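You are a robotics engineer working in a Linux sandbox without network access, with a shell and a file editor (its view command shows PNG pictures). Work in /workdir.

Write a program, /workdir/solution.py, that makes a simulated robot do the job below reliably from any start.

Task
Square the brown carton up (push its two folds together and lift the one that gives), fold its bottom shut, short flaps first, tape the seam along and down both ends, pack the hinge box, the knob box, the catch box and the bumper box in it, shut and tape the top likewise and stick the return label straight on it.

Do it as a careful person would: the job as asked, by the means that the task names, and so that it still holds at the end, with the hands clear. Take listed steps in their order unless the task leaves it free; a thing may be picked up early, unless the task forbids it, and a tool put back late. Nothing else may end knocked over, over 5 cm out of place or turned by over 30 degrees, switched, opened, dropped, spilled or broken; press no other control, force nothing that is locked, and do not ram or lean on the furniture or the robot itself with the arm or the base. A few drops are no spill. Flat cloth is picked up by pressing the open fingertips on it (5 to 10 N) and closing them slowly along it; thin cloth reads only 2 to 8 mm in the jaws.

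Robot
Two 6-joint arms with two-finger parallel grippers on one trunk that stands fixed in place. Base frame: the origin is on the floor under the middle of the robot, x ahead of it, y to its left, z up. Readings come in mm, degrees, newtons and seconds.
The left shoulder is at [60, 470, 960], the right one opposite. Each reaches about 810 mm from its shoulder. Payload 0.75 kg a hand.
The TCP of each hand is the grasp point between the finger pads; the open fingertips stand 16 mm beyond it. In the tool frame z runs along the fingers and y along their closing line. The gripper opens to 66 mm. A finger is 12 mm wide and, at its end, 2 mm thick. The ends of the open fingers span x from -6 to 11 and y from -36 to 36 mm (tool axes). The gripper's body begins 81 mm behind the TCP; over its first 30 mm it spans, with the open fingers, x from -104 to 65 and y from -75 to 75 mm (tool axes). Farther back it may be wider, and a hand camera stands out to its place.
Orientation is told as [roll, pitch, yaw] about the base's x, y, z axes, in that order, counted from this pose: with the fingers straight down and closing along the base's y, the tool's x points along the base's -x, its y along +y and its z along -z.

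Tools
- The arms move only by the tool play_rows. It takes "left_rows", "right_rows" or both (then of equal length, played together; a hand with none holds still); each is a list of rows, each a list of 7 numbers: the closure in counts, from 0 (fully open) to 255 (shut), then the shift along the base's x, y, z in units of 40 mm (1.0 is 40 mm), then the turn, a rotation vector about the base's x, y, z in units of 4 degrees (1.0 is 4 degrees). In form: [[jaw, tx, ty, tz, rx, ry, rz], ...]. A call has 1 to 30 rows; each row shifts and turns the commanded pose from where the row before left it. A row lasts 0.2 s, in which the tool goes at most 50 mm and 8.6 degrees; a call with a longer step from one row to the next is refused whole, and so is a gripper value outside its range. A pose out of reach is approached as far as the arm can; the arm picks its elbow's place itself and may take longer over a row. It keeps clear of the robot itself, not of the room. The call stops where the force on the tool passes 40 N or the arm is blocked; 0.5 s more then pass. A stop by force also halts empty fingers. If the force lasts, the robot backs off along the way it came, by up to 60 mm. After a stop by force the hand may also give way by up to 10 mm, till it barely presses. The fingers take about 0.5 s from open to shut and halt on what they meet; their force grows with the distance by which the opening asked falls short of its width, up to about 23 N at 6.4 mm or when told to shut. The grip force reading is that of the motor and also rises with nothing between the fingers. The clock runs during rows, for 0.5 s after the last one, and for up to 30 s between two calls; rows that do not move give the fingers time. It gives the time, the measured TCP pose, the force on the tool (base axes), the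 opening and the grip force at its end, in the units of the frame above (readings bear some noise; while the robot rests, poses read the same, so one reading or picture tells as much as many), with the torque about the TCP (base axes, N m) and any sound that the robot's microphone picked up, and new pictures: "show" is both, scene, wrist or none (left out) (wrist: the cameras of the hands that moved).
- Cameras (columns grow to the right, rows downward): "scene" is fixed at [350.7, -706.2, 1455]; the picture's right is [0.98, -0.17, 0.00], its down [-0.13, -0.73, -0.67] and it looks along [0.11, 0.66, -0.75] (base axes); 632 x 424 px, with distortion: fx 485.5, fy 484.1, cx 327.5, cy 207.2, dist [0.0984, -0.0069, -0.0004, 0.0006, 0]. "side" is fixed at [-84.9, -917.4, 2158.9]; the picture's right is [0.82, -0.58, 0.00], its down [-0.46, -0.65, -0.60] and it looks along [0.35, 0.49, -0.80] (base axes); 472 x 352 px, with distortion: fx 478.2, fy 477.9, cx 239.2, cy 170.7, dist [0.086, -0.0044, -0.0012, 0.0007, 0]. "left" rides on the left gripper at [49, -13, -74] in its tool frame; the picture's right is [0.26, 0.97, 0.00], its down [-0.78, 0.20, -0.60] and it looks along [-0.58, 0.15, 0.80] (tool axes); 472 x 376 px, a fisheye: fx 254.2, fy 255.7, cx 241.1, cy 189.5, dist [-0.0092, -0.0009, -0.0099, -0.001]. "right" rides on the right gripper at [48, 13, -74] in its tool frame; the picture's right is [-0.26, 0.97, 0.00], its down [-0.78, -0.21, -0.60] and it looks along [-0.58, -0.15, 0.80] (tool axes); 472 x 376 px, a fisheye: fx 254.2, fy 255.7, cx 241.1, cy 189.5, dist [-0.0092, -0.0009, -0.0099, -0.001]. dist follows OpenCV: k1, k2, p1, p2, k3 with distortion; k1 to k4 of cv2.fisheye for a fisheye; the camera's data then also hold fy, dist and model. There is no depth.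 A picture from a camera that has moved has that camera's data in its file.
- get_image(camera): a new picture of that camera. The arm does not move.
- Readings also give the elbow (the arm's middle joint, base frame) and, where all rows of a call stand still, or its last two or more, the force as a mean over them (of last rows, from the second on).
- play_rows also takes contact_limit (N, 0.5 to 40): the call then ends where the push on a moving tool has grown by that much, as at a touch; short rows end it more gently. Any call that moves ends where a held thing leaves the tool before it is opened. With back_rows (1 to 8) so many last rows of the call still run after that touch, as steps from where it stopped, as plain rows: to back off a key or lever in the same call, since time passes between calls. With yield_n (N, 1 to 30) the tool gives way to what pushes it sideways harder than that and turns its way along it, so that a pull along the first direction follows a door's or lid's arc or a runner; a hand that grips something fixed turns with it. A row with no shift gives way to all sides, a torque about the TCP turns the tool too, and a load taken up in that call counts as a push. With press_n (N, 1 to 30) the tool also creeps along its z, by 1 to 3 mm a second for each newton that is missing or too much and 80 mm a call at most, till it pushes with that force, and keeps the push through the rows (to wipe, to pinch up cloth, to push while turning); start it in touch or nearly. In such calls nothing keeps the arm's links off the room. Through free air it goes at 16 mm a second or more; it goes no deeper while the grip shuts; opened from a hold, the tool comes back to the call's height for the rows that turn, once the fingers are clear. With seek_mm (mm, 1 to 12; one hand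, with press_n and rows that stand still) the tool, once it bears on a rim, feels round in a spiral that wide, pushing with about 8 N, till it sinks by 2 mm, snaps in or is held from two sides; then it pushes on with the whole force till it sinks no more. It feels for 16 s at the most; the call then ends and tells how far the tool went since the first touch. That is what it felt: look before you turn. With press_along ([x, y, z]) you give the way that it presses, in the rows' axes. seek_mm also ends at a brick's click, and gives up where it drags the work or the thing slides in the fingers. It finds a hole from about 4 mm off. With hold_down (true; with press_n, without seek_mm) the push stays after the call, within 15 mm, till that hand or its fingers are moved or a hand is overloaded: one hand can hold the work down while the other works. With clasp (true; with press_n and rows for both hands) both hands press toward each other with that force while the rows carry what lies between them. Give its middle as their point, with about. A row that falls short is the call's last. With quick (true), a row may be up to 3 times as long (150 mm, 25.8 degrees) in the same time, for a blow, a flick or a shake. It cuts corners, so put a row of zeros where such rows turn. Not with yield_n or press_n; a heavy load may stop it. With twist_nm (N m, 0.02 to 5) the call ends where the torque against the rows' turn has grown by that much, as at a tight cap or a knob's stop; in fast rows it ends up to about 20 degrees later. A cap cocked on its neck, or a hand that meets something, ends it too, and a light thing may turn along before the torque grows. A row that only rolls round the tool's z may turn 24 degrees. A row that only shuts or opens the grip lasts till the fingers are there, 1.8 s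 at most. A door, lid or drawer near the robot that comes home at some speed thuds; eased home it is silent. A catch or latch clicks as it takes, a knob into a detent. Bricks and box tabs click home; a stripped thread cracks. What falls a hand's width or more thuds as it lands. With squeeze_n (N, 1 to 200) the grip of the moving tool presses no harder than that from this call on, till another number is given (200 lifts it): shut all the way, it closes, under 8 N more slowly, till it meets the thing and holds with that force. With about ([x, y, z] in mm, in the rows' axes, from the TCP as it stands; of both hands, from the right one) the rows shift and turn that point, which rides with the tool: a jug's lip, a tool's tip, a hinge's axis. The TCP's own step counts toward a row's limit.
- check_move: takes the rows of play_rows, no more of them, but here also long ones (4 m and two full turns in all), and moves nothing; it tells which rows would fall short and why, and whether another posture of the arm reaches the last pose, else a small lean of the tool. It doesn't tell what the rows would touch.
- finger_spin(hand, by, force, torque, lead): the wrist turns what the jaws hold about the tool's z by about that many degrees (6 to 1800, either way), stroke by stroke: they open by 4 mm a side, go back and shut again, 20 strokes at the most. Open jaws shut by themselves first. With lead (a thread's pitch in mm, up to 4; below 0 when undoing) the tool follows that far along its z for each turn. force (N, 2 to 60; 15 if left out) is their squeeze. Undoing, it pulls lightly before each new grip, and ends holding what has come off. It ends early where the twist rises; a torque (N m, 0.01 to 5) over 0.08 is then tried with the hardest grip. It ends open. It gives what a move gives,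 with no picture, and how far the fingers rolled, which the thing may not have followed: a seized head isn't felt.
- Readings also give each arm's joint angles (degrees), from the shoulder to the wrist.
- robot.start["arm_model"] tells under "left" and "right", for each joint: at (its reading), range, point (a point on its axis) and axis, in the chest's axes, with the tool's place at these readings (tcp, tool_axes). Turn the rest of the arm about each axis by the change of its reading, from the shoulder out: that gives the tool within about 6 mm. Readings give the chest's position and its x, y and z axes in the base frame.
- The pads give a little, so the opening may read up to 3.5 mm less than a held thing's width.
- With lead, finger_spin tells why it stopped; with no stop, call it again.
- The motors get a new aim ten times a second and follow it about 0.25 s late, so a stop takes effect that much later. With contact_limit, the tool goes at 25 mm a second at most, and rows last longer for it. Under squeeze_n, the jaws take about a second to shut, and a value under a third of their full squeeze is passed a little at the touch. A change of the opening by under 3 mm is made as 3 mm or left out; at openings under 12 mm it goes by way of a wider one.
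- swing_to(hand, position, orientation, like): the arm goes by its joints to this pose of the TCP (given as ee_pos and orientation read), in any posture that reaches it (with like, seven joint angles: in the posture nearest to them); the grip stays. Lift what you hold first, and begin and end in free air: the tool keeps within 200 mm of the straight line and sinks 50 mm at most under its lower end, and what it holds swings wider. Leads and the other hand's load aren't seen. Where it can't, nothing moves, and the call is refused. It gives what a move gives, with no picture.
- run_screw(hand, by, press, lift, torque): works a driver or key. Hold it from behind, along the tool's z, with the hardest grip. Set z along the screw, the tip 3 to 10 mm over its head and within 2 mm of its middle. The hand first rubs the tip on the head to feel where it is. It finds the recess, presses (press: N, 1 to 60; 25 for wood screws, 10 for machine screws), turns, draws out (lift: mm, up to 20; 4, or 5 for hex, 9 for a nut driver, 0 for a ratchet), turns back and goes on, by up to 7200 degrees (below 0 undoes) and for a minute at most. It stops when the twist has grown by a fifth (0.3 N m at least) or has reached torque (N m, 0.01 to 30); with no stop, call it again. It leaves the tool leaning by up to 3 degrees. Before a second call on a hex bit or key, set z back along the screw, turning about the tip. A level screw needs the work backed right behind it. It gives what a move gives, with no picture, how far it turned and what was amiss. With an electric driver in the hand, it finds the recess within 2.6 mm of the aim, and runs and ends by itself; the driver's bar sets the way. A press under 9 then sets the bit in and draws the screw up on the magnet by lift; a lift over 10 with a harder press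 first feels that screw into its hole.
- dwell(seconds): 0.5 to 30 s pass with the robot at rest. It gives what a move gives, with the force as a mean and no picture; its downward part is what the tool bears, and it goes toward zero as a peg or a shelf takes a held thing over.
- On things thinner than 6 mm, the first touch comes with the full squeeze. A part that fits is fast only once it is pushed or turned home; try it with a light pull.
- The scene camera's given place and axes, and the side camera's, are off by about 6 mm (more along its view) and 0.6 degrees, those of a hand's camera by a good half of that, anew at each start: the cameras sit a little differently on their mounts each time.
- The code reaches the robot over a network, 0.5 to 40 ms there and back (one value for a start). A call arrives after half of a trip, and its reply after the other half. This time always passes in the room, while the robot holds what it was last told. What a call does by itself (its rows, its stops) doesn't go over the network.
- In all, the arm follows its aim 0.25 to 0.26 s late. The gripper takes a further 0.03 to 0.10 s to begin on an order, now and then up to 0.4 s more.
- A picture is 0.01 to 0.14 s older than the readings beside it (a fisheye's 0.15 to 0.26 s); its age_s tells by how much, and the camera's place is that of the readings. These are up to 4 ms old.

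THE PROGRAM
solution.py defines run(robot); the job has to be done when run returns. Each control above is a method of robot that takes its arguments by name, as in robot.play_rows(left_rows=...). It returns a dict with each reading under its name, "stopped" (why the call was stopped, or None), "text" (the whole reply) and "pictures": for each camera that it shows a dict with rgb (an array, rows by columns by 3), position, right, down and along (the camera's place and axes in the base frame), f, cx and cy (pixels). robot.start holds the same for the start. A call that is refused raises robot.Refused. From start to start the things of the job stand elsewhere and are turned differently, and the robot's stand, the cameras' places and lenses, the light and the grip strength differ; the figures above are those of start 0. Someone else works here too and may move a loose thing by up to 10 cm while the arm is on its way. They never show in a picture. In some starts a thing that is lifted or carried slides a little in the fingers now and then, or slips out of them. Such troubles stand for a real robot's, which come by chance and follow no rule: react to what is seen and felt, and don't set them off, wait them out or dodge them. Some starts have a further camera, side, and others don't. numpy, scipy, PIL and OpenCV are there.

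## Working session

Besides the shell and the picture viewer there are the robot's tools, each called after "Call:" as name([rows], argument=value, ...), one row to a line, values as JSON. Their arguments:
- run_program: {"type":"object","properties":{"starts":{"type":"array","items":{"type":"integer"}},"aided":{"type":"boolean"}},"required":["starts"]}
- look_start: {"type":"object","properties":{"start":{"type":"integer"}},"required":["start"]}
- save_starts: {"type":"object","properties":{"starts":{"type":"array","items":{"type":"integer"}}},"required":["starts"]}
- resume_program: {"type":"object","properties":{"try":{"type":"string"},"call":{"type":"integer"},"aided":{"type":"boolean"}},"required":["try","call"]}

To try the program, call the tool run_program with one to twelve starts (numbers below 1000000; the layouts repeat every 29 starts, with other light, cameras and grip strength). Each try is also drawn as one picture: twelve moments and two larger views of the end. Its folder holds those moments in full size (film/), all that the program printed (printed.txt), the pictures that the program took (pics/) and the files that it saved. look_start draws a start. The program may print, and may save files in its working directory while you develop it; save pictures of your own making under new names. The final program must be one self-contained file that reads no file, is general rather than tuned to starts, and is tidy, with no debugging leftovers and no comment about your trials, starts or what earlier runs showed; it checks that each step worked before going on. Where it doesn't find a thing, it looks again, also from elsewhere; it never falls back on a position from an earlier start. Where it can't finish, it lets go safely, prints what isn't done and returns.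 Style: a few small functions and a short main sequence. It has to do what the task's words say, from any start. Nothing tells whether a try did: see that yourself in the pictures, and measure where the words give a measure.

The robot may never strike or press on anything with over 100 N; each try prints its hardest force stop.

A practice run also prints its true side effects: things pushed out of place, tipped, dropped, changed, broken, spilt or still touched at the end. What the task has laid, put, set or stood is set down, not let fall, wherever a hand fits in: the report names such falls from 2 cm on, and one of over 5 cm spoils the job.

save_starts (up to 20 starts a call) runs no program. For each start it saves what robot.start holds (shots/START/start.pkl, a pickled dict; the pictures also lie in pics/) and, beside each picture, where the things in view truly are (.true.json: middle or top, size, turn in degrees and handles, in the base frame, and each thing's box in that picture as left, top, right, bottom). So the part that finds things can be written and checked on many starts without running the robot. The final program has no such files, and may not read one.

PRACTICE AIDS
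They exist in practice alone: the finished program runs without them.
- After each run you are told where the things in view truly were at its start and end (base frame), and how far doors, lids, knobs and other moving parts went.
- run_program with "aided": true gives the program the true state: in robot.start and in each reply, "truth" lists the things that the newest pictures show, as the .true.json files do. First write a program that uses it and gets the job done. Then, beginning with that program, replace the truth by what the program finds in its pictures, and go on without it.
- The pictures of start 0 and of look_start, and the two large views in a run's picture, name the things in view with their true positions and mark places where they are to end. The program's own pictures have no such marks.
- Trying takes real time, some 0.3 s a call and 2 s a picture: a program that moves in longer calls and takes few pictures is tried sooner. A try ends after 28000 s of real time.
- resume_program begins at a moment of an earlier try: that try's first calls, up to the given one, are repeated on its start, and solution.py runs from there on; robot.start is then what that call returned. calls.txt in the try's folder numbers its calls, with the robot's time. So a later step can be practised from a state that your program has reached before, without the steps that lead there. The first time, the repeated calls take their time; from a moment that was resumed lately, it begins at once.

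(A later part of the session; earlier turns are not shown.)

View /workdir/v/a.png

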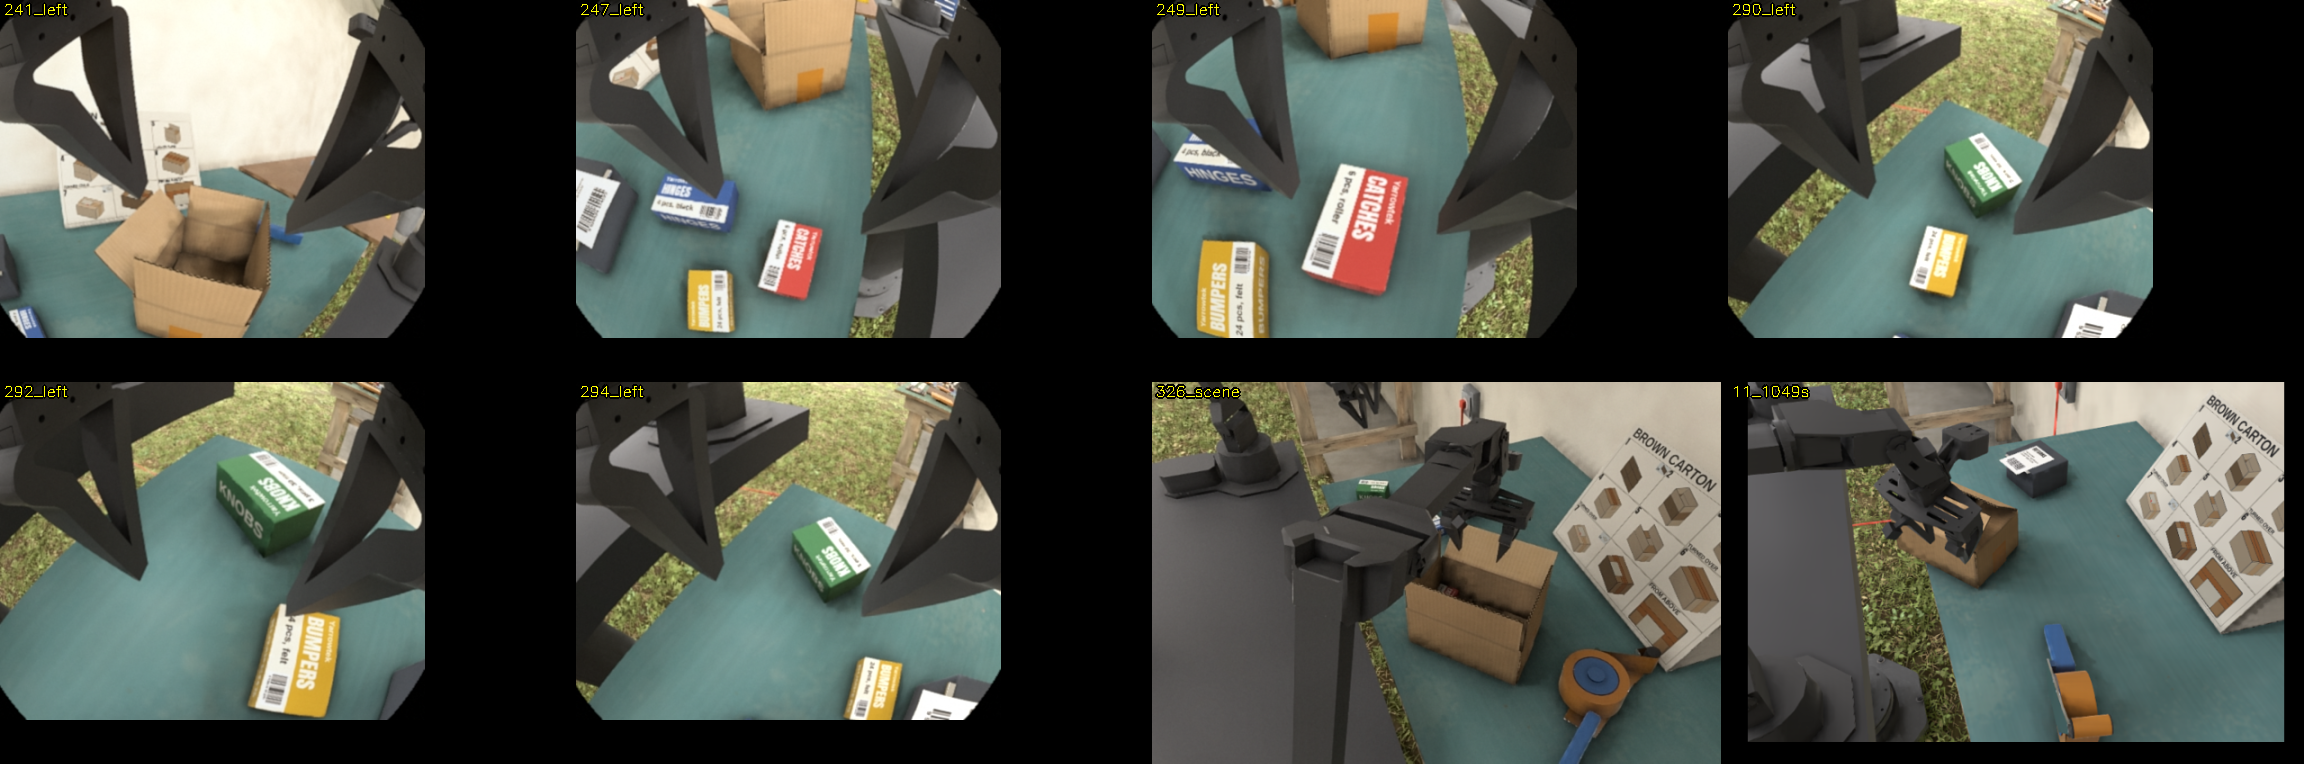

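```bash
cd /workdir; cmp solution.py s_131/solution_tidy.txt && echo same; wc -l solution.py
```

```text
same
1705 solution.py
```

Call:
run_program(starts=[215,216,217])

```text
start 215: the program ran to its end; ended at 1039 s after 527 calls; force stops 0; side effects: none; picture: runs/132_start215/film.png
truly, at the start (base frame, mm): brown carton middle [483.0, -152.0, 742.0], turned -108.0 degrees; hinge box middle [479.0, 29.0, 755.0], turned 161.0 degrees; brown carton inside top [440.0, -138.0, 818.0], turned -108.0 degrees; knob box middle [361.0, 195.0, 760.0], turned -60.0 degrees; catch box middle [299.0, -64.0, 754.0], turned 93.0 degrees; bumper box middle [453.0, 179.0, 752.0], turned 60.0 degrees; return label middle [629.0, 140.0, 815.0], turned -104.0 degrees; brown carton back bottom flap middle [353.0, -268.0, 751.0], turned to 0.0 degrees (shut 90.0, open 0.0); brown carton front bottom flap middle [398.0, -125.0, 742.0], turned to 0.0 degrees (shut 90.0, open 0.0); brown carton left bottom flap middle [413.0, -93.0, 748.0], turned to 0.0 degrees (shut 90.0, open 0.0); brown carton back wall middle [437.0, -295.0, 751.0], turned to 178.0 degrees (shut 90.0, open 0.0); brown carton right bottom flap middle [346.0, -302.0, 744.0], turned to -0.0 degrees (shut 90.0, open 0.0); brown carton left wall middle [494.0, -118.0, 748.0], turned to 2.0 degrees (shut 90.0, open 0.0); brown carton right wall middle [427.0, -328.0, 744.0], turned to 2.0 degrees (shut 90.0, open 0.0); brown carton back top flap middle [522.0, -322.0, 751.0], turned to 0.0 degrees (shut 90.0, open 0.0); brown carton front top flap middle [568.0, -179.0, 742.0], turned to 0.0 degrees (shut 90.0, open 0.0)
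truly, at the end (base frame, mm): brown carton middle [458.0, -138.0, 792.0], turned -49.0 degrees; return label middle [436.0, -164.0, 845.0], turned -138.0 degrees; brown carton back top flap middle [374.0, -217.0, 843.0], turned to 89.8 degrees (shut 90.0, open 0.0); brown carton right top flap middle [449.0, -247.0, 839.0], turned to 90.2 degrees (shut 90.0, open 0.0); brown carton back wall middle [345.0, -242.0, 792.0], turned to 92.0 degrees (shut 90.0, open 0.0); brown carton right wall middle [474.0, -275.0, 792.0], turned to 88.0 degrees (shut 90.0, open 0.0); brown carton front top flap middle [429.0, -163.0, 843.0], turned to 90.3 degrees (shut 90.0, open 0.0); brown carton left top flap middle [355.0, -133.0, 839.0], turned to 90.0 degrees (shut 90.0, open 0.0); blue tape gun middle [497.0, -548.0, 769.0], turned 32.0 degrees; brown carton left wall middle [329.0, -105.0, 792.0], turned to 87.9 degrees (shut 90.0, open 0.0); label feeder middle [654.0, 134.0, 777.0], turned -104.0 degrees
truly, parts that move: brown carton back bottom flap turns from 90 (shut) to 0 (open) degrees: 0 at the start, -11.3 to 90.7 on the way, 90 at the end; brown carton front bottom flap turns from 90 (shut) to 0 (open) degrees: 0 at the start, -0.3 to 90.7 on the way, 90.3 at the end; brown carton left bottom flap turns from 90 (shut) to 0 (open) degrees: 0 at the start, 0 to 160.2 on the way, 89.9 at the end; brown carton back wall turns from 90 (shut) to 0 (open) degrees: 178 at the start, 45.1 to 178 on the way, 92 at the end; brown carton right bottom flap turns from 90 (shut) to 0 (open) degrees: -0 at the start, -2.3 to 161.1 on the way, 89.7 at the end; brown carton left wall turns from 90 (shut) to 0 (open) degrees: 2 at the start, 2 to 134.9 on the way, 87.9 at the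 end; brown carton right wall turns from 90 (shut) to 0 (open) degrees: 2 at the start, 2 to 134.9 on the way, 88 at the end; brown carton back top flap turns from 90 (shut) to 0 (open) degrees: 0 at the start, -1.7 to 90.3 on the way, 89.8 at the end
The carton is packed, taped and labelled.

start 216: the program ran to its end; ended at 1078 s after 555 calls; force stops 0; side effects: none; picture: runs/132_start216/film.png
truly, at the start (base frame, mm): brown carton middle [518.0, -220.0, 742.0], turned -89.0 degrees; hinge box middle [498.0, 28.0, 755.0], turned -95.0 degrees; brown carton inside top [473.0, -221.0, 818.0], turned -89.0 degrees; knob box middle [372.0, 157.0, 760.0], turned 122.0 degrees; catch box middle [396.0, 14.0, 754.0], turned 169.0 degrees; bumper box middle [597.0, 50.0, 752.0], turned -164.0 degrees; return label middle [544.0, 188.0, 815.0], turned -112.0 degrees; brown carton left bottom flap middle [432.0, -187.0, 748.0], turned to 0.0 degrees (shut 90.0, open 0.0); brown carton front bottom flap middle [429.0, -222.0, 742.0], turned to 0.0 degrees (shut 90.0, open 0.0); label feeder middle [568.0, 179.0, 777.0], turned -112.0 degrees; brown carton back bottom flap middle [433.0, -372.0, 751.0], turned to 0.0 degrees (shut 90.0, open 0.0); brown carton left wall middle [517.0, -185.0, 748.0], turned to 2.0 degrees (shut 90.0, open 0.0); brown carton right bottom flap middle [437.0, -407.0, 744.0], turned to -0.0 degrees (shut 90.0, open 0.0); brown carton back wall middle [521.0, -370.0, 751.0], turned to 178.0 degrees (shut 90.0, open 0.0); brown carton left top flap middle [602.0, -183.0, 748.0], turned to 0.0 degrees (shut 90.0, open 0.0); brown carton right wall middle [522.0, -406.0, 744.0], turned to 2.0 degrees (shut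 90.0, open 0.0)
truly, at the end (base frame, mm): brown carton middle [455.0, -138.0, 792.0], turned -48.0 degrees; return label middle [438.0, -166.0, 845.0], turned -137.0 degrees; brown carton back top flap middle [371.0, -218.0, 843.0], turned to 90.0 degrees (shut 90.0, open 0.0); brown carton right top flap middle [447.0, -246.0, 839.0], turned to 90.4 degrees (shut 90.0, open 0.0); brown carton back wall middle [342.0, -243.0, 792.0], turned to 91.6 degrees (shut 90.0, open 0.0); brown carton right wall middle [473.0, -274.0, 792.0], turned to 88.4 degrees (shut 90.0, open 0.0); brown carton front top flap middle [426.0, -163.0, 843.0], turned to 90.3 degrees (shut 90.0, open 0.0); brown carton left top flap middle [351.0, -135.0, 839.0], turned to 90.0 degrees (shut 90.0, open 0.0); blue tape gun middle [503.0, -555.0, 769.0], turned 5.0 degrees; brown carton left wall middle [324.0, -107.0, 792.0], turned to 88.4 degrees (shut 90.0, open 0.0); label feeder middle [569.0, 178.0, 777.0], turned -112.0 degrees
truly, parts that move: brown carton left bottom flap turns from 90 (shut) to 0 (open) degrees: 0 at the start, 0 to 159.9 on the way, 89.7 at the end; brown carton front bottom flap turns from 90 (shut) to 0 (open) degrees: 0 at the start, -0.1 to 90.8 on the way, 90 at the end; brown carton back bottom flap turns from 90 (shut) to 0 (open) degrees: 0 at the start, -11.7 to 90.8 on the way, 90 at the end; brown carton left wall turns from 90 (shut) to 0 (open) degrees: 2 at the start, 2 to 135 on the way, 88.4 at the end; brown carton right bottom flap turns from 90 (shut) to 0 (open) degrees: -0 at the start, -1.3 to 161.9 on the way, 89.7 at the end; brown carton back wall turns from 90 (shut) to 0 (open) degrees: 178 at the start, 45 to 178 on the way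, 91.6 at the end; brown carton left top flap turns from 90 (shut) to 0 (open) degrees: 0 at the start, 0 to 146.1 on the way, 90 at the end; brown carton right wall turns from 90 (shut) to 0 (open) degrees: 2 at the start, 2 to 135 on the way, 88.4 at the end
The carton is packed, taped and labelled.

start 217: the program ran to its end; ended at 1024 s after 526 calls; force stops 1, the hardest at 40 N; side effects: none; picture: runs/132_start217/film.png
truly, at the start (base frame, mm): brown carton middle [458.0, -8.0, 742.0], turned -94.0 degrees; hinge box middle [306.0, 136.0, 755.0], turned -89.0 degrees; brown carton inside top [413.0, -4.0, 818.0], turned -94.0 degrees; knob box middle [482.0, 251.0, 760.0], turned -111.0 degrees; catch box middle [328.0, 253.0, 754.0], turned -74.0 degrees; bumper box middle [385.0, 160.0, 752.0], turned -125.0 degrees; return label middle [610.0, 182.0, 815.0], turned -94.0 degrees; brown carton front bottom flap middle [369.0, -1.0, 742.0], turned to 0.0 degrees (shut 90.0, open 0.0); brown carton back bottom flap middle [358.0, -150.0, 751.0], turned to 0.0 degrees (shut 90.0, open 0.0); brown carton left bottom flap middle [376.0, 34.0, 748.0], turned to 0.0 degrees (shut 90.0, open 0.0); brown carton right bottom flap middle [359.0, -186.0, 744.0], turned to -0.0 degrees (shut 90.0, open 0.0); brown carton back wall middle [446.0, -157.0, 751.0], turned to 178.0 degrees (shut 90.0, open 0.0); brown carton left wall middle [460.0, 27.0, 748.0], turned to 2.0 degrees (shut 90.0, open 0.0); brown carton right wall middle [444.0, -192.0, 744.0], turned to 2.0 degrees (shut 90.0, open 0.0); brown carton front top flap middle [546.0, -14.0, 742.0], turned to 0.0 degrees (shut 90.0, open 0.0); brown carton back top flap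 middle [535.0, -164.0, 751.0], turned to 0.0 degrees (shut 90.0, open 0.0)
truly, at the end (base frame, mm): brown carton middle [468.0, -129.0, 792.0], turned -48.0 degrees; return label middle [443.0, -161.0, 845.0], turned -135.0 degrees; brown carton back top flap middle [384.0, -208.0, 843.0], turned to 90.1 degrees (shut 90.0, open 0.0); brown carton right top flap middle [462.0, -236.0, 838.0], turned to 91.5 degrees (shut 90.0, open 0.0); brown carton back wall middle [356.0, -234.0, 792.0], turned to 90.7 degrees (shut 90.0, open 0.0); brown carton right wall middle [488.0, -264.0, 792.0], turned to 89.3 degrees (shut 90.0, open 0.0); blue tape gun middle [478.0, -442.0, 769.0], turned -15.0 degrees; brown carton front top flap middle [440.0, -155.0, 843.0], turned to 90.3 degrees (shut 90.0, open 0.0); brown carton left top flap middle [363.0, -127.0, 839.0], turned to 90.3 degrees (shut 90.0, open 0.0); brown carton left wall middle [336.0, -99.0, 792.0], turned to 89.3 degrees (shut 90.0, open 0.0); label feeder middle [636.0, 181.0, 777.0], turned -94.0 degrees
truly, parts that move: brown carton front bottom flap turns from 90 (shut) to 0 (open) degrees: 0 at the start, -0.2 to 90.7 on the way, 90.3 at the end; brown carton back bottom flap turns from 90 (shut) to 0 (open) degrees: 0 at the start, -10.3 to 90.7 on the way, 90 at the end; brown carton left bottom flap turns from 90 (shut) to 0 (open) degrees: 0 at the start, 0 to 158.9 on the way, 89.8 at the end; brown carton right bottom flap turns from 90 (shut) to 0 (open) degrees: -0 at the start, -0 to 160.7 on the way, 89.7 at the end; brown carton back wall turns from 90 (shut) to 0 (open) degrees: 178 at the start, 45 to 178 on the way, 90.7 at the end; brown carton left wall turns from 90 (shut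) to 0 (open) degrees: 2 at the start, 2 to 135 on the way, 89.3 at the end; brown carton right wall turns from 90 (shut) to 0 (open) degrees: 2 at the start, 2 to 135 on the way, 89.3 at the end; brown carton front top flap turns from 90 (shut) to 0 (open) degrees: 0 at the start, -86.4 to 90.4 on the way, 90.3 at the end
The carton is packed, taped and labelled.
```

```bash
cd /workdir; cat t_legs.py; python3 t_legs.py 131 199 203 206 207 208 213 214; cp v/a.png v/legs131.png; python3 t_legs.py 132 215 216 217; cp v/a.png v/legs132.png; python3 t_legs.py 131 197 198; cp v/a.png v/legs131b.png
```

```text
import cv2, glob, os, sys, json, numpy as np
import solution as S
want=S.tool(90,48)@np.array([-0.58,-0.15,0.80])
rows=[]
num=lambda f:int(os.path.basename(f).split('_')[0])
for n in sys.argv[2:]:
    d=f'runs/{sys.argv[1]}_start{n}/pics'; ims=[]
    for f in sorted(glob.glob(d+'/*_right.json'),key=num):
        j=json.load(open(f)); a=np.array(j['along']); p=np.array(j['position'])
        l=f'{d}/{num(f)-1:03d}_left.png'
        if os.path.exists(l) and a@want>0.99 and num(f)>60:
            pair=[cv2.imread(g)[20:230,110:370].copy() for g in (l,f[:-4]+'png')]
            cv2.putText(pair[0],f'{n} {num(f)}',(3,14),0,0.5,(0,255,255),1); ims.append(pair)
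    print(n,len(ims))
    ims=(ims[0]+ims[-1]) if ims else [np.zeros((210,260,3),np.uint8)]*4
    rows.append(np.hstack(ims))
if len(rows)%2: rows.append(np.zeros_like(rows[0]))
cv2.imwrite('v/a.png',np.vstack([np.hstack(rows[i:i+2]) for i in range(0,len(rows),2)]))
199 2
203 2
206 2
207 2
208 2
213 2
214 2
215 2
216 2
217 2
197 2
198 2
```

View /workdir/runs/132_start217/film.png

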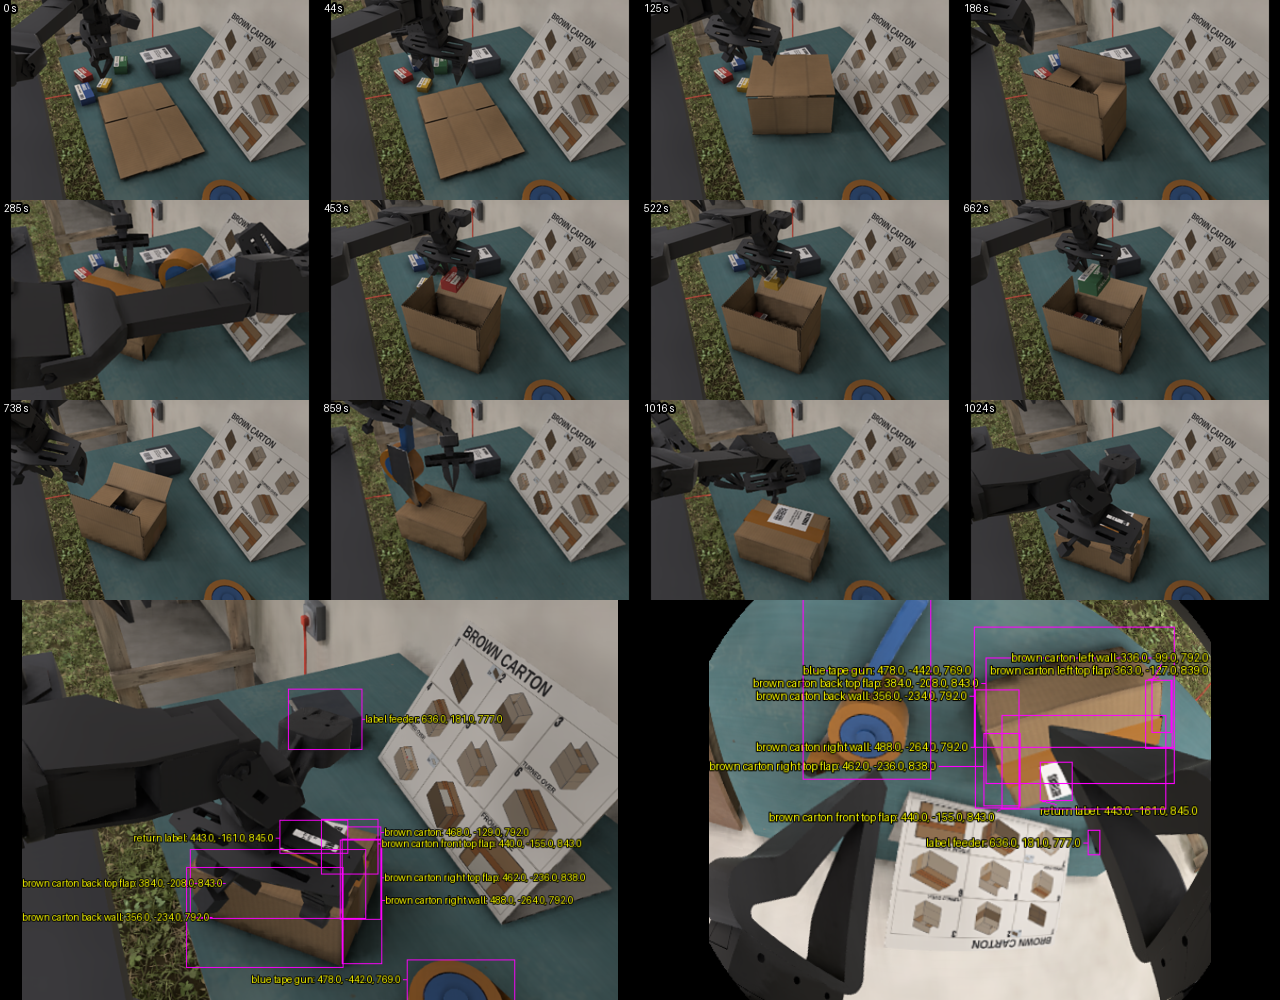

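View /workdir/v/legs131.png

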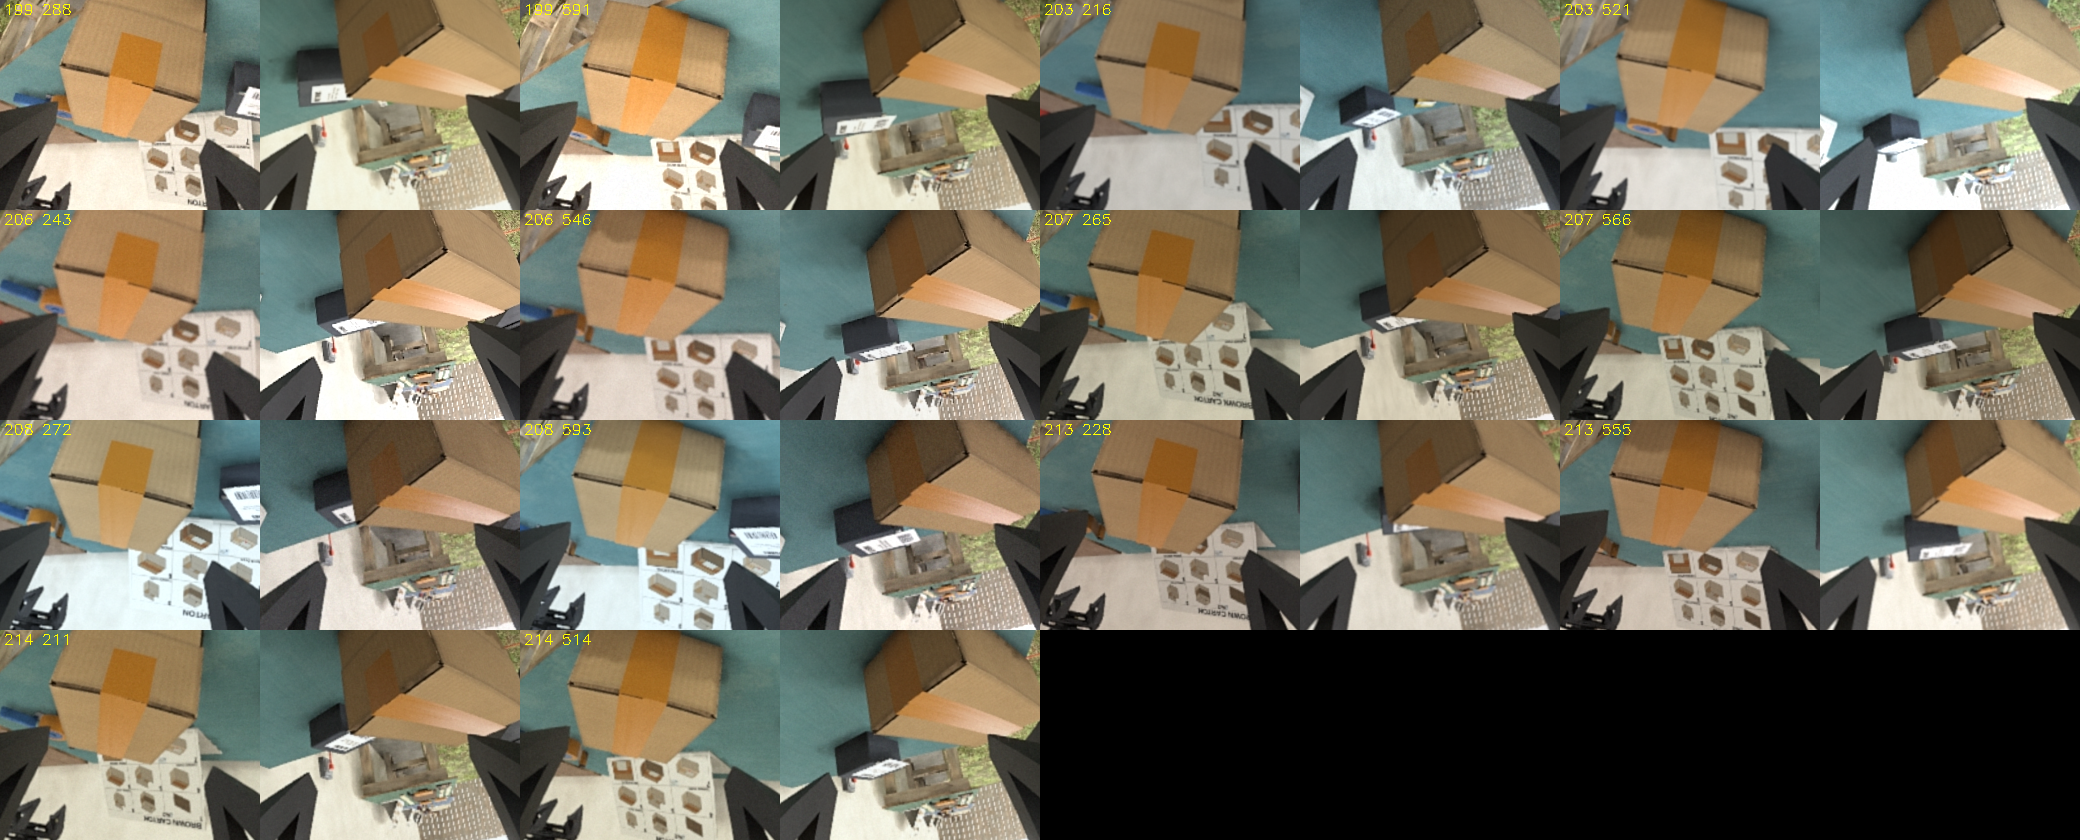

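View /workdir/v/legs132.png

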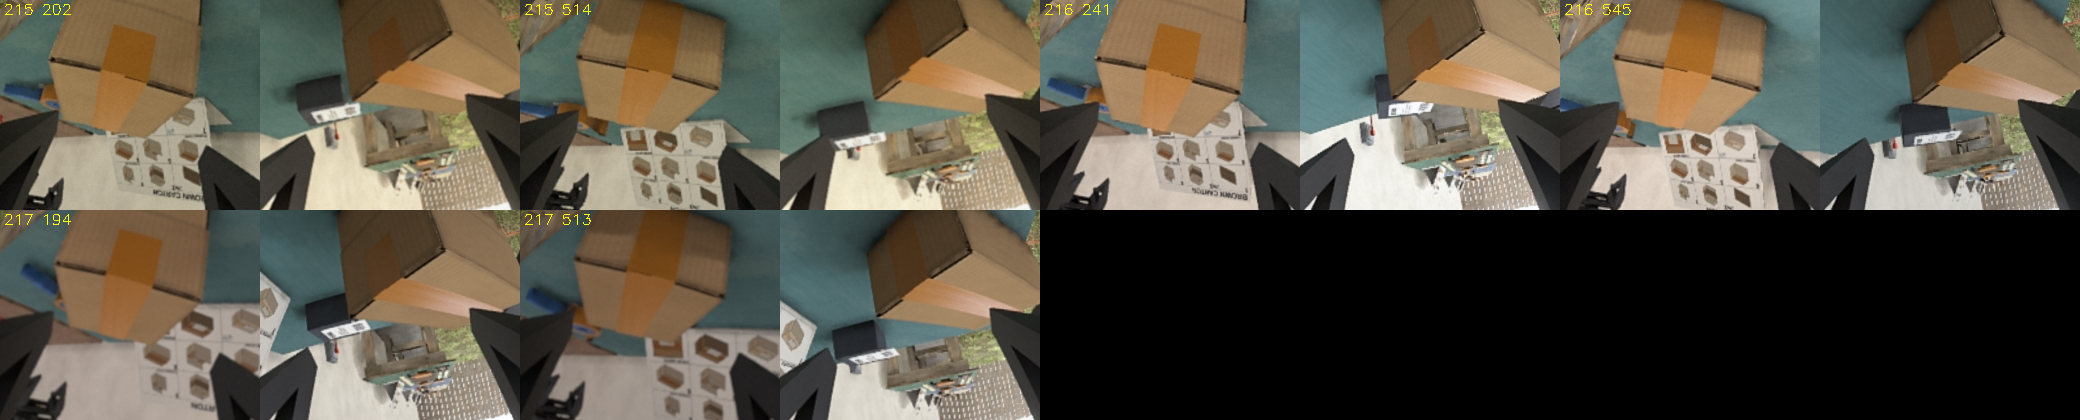

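View /workdir/v/legs131b.png

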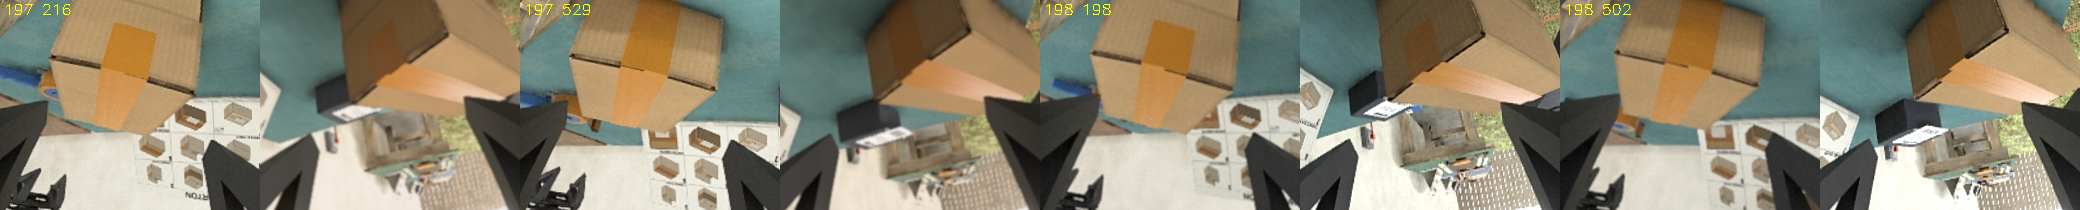

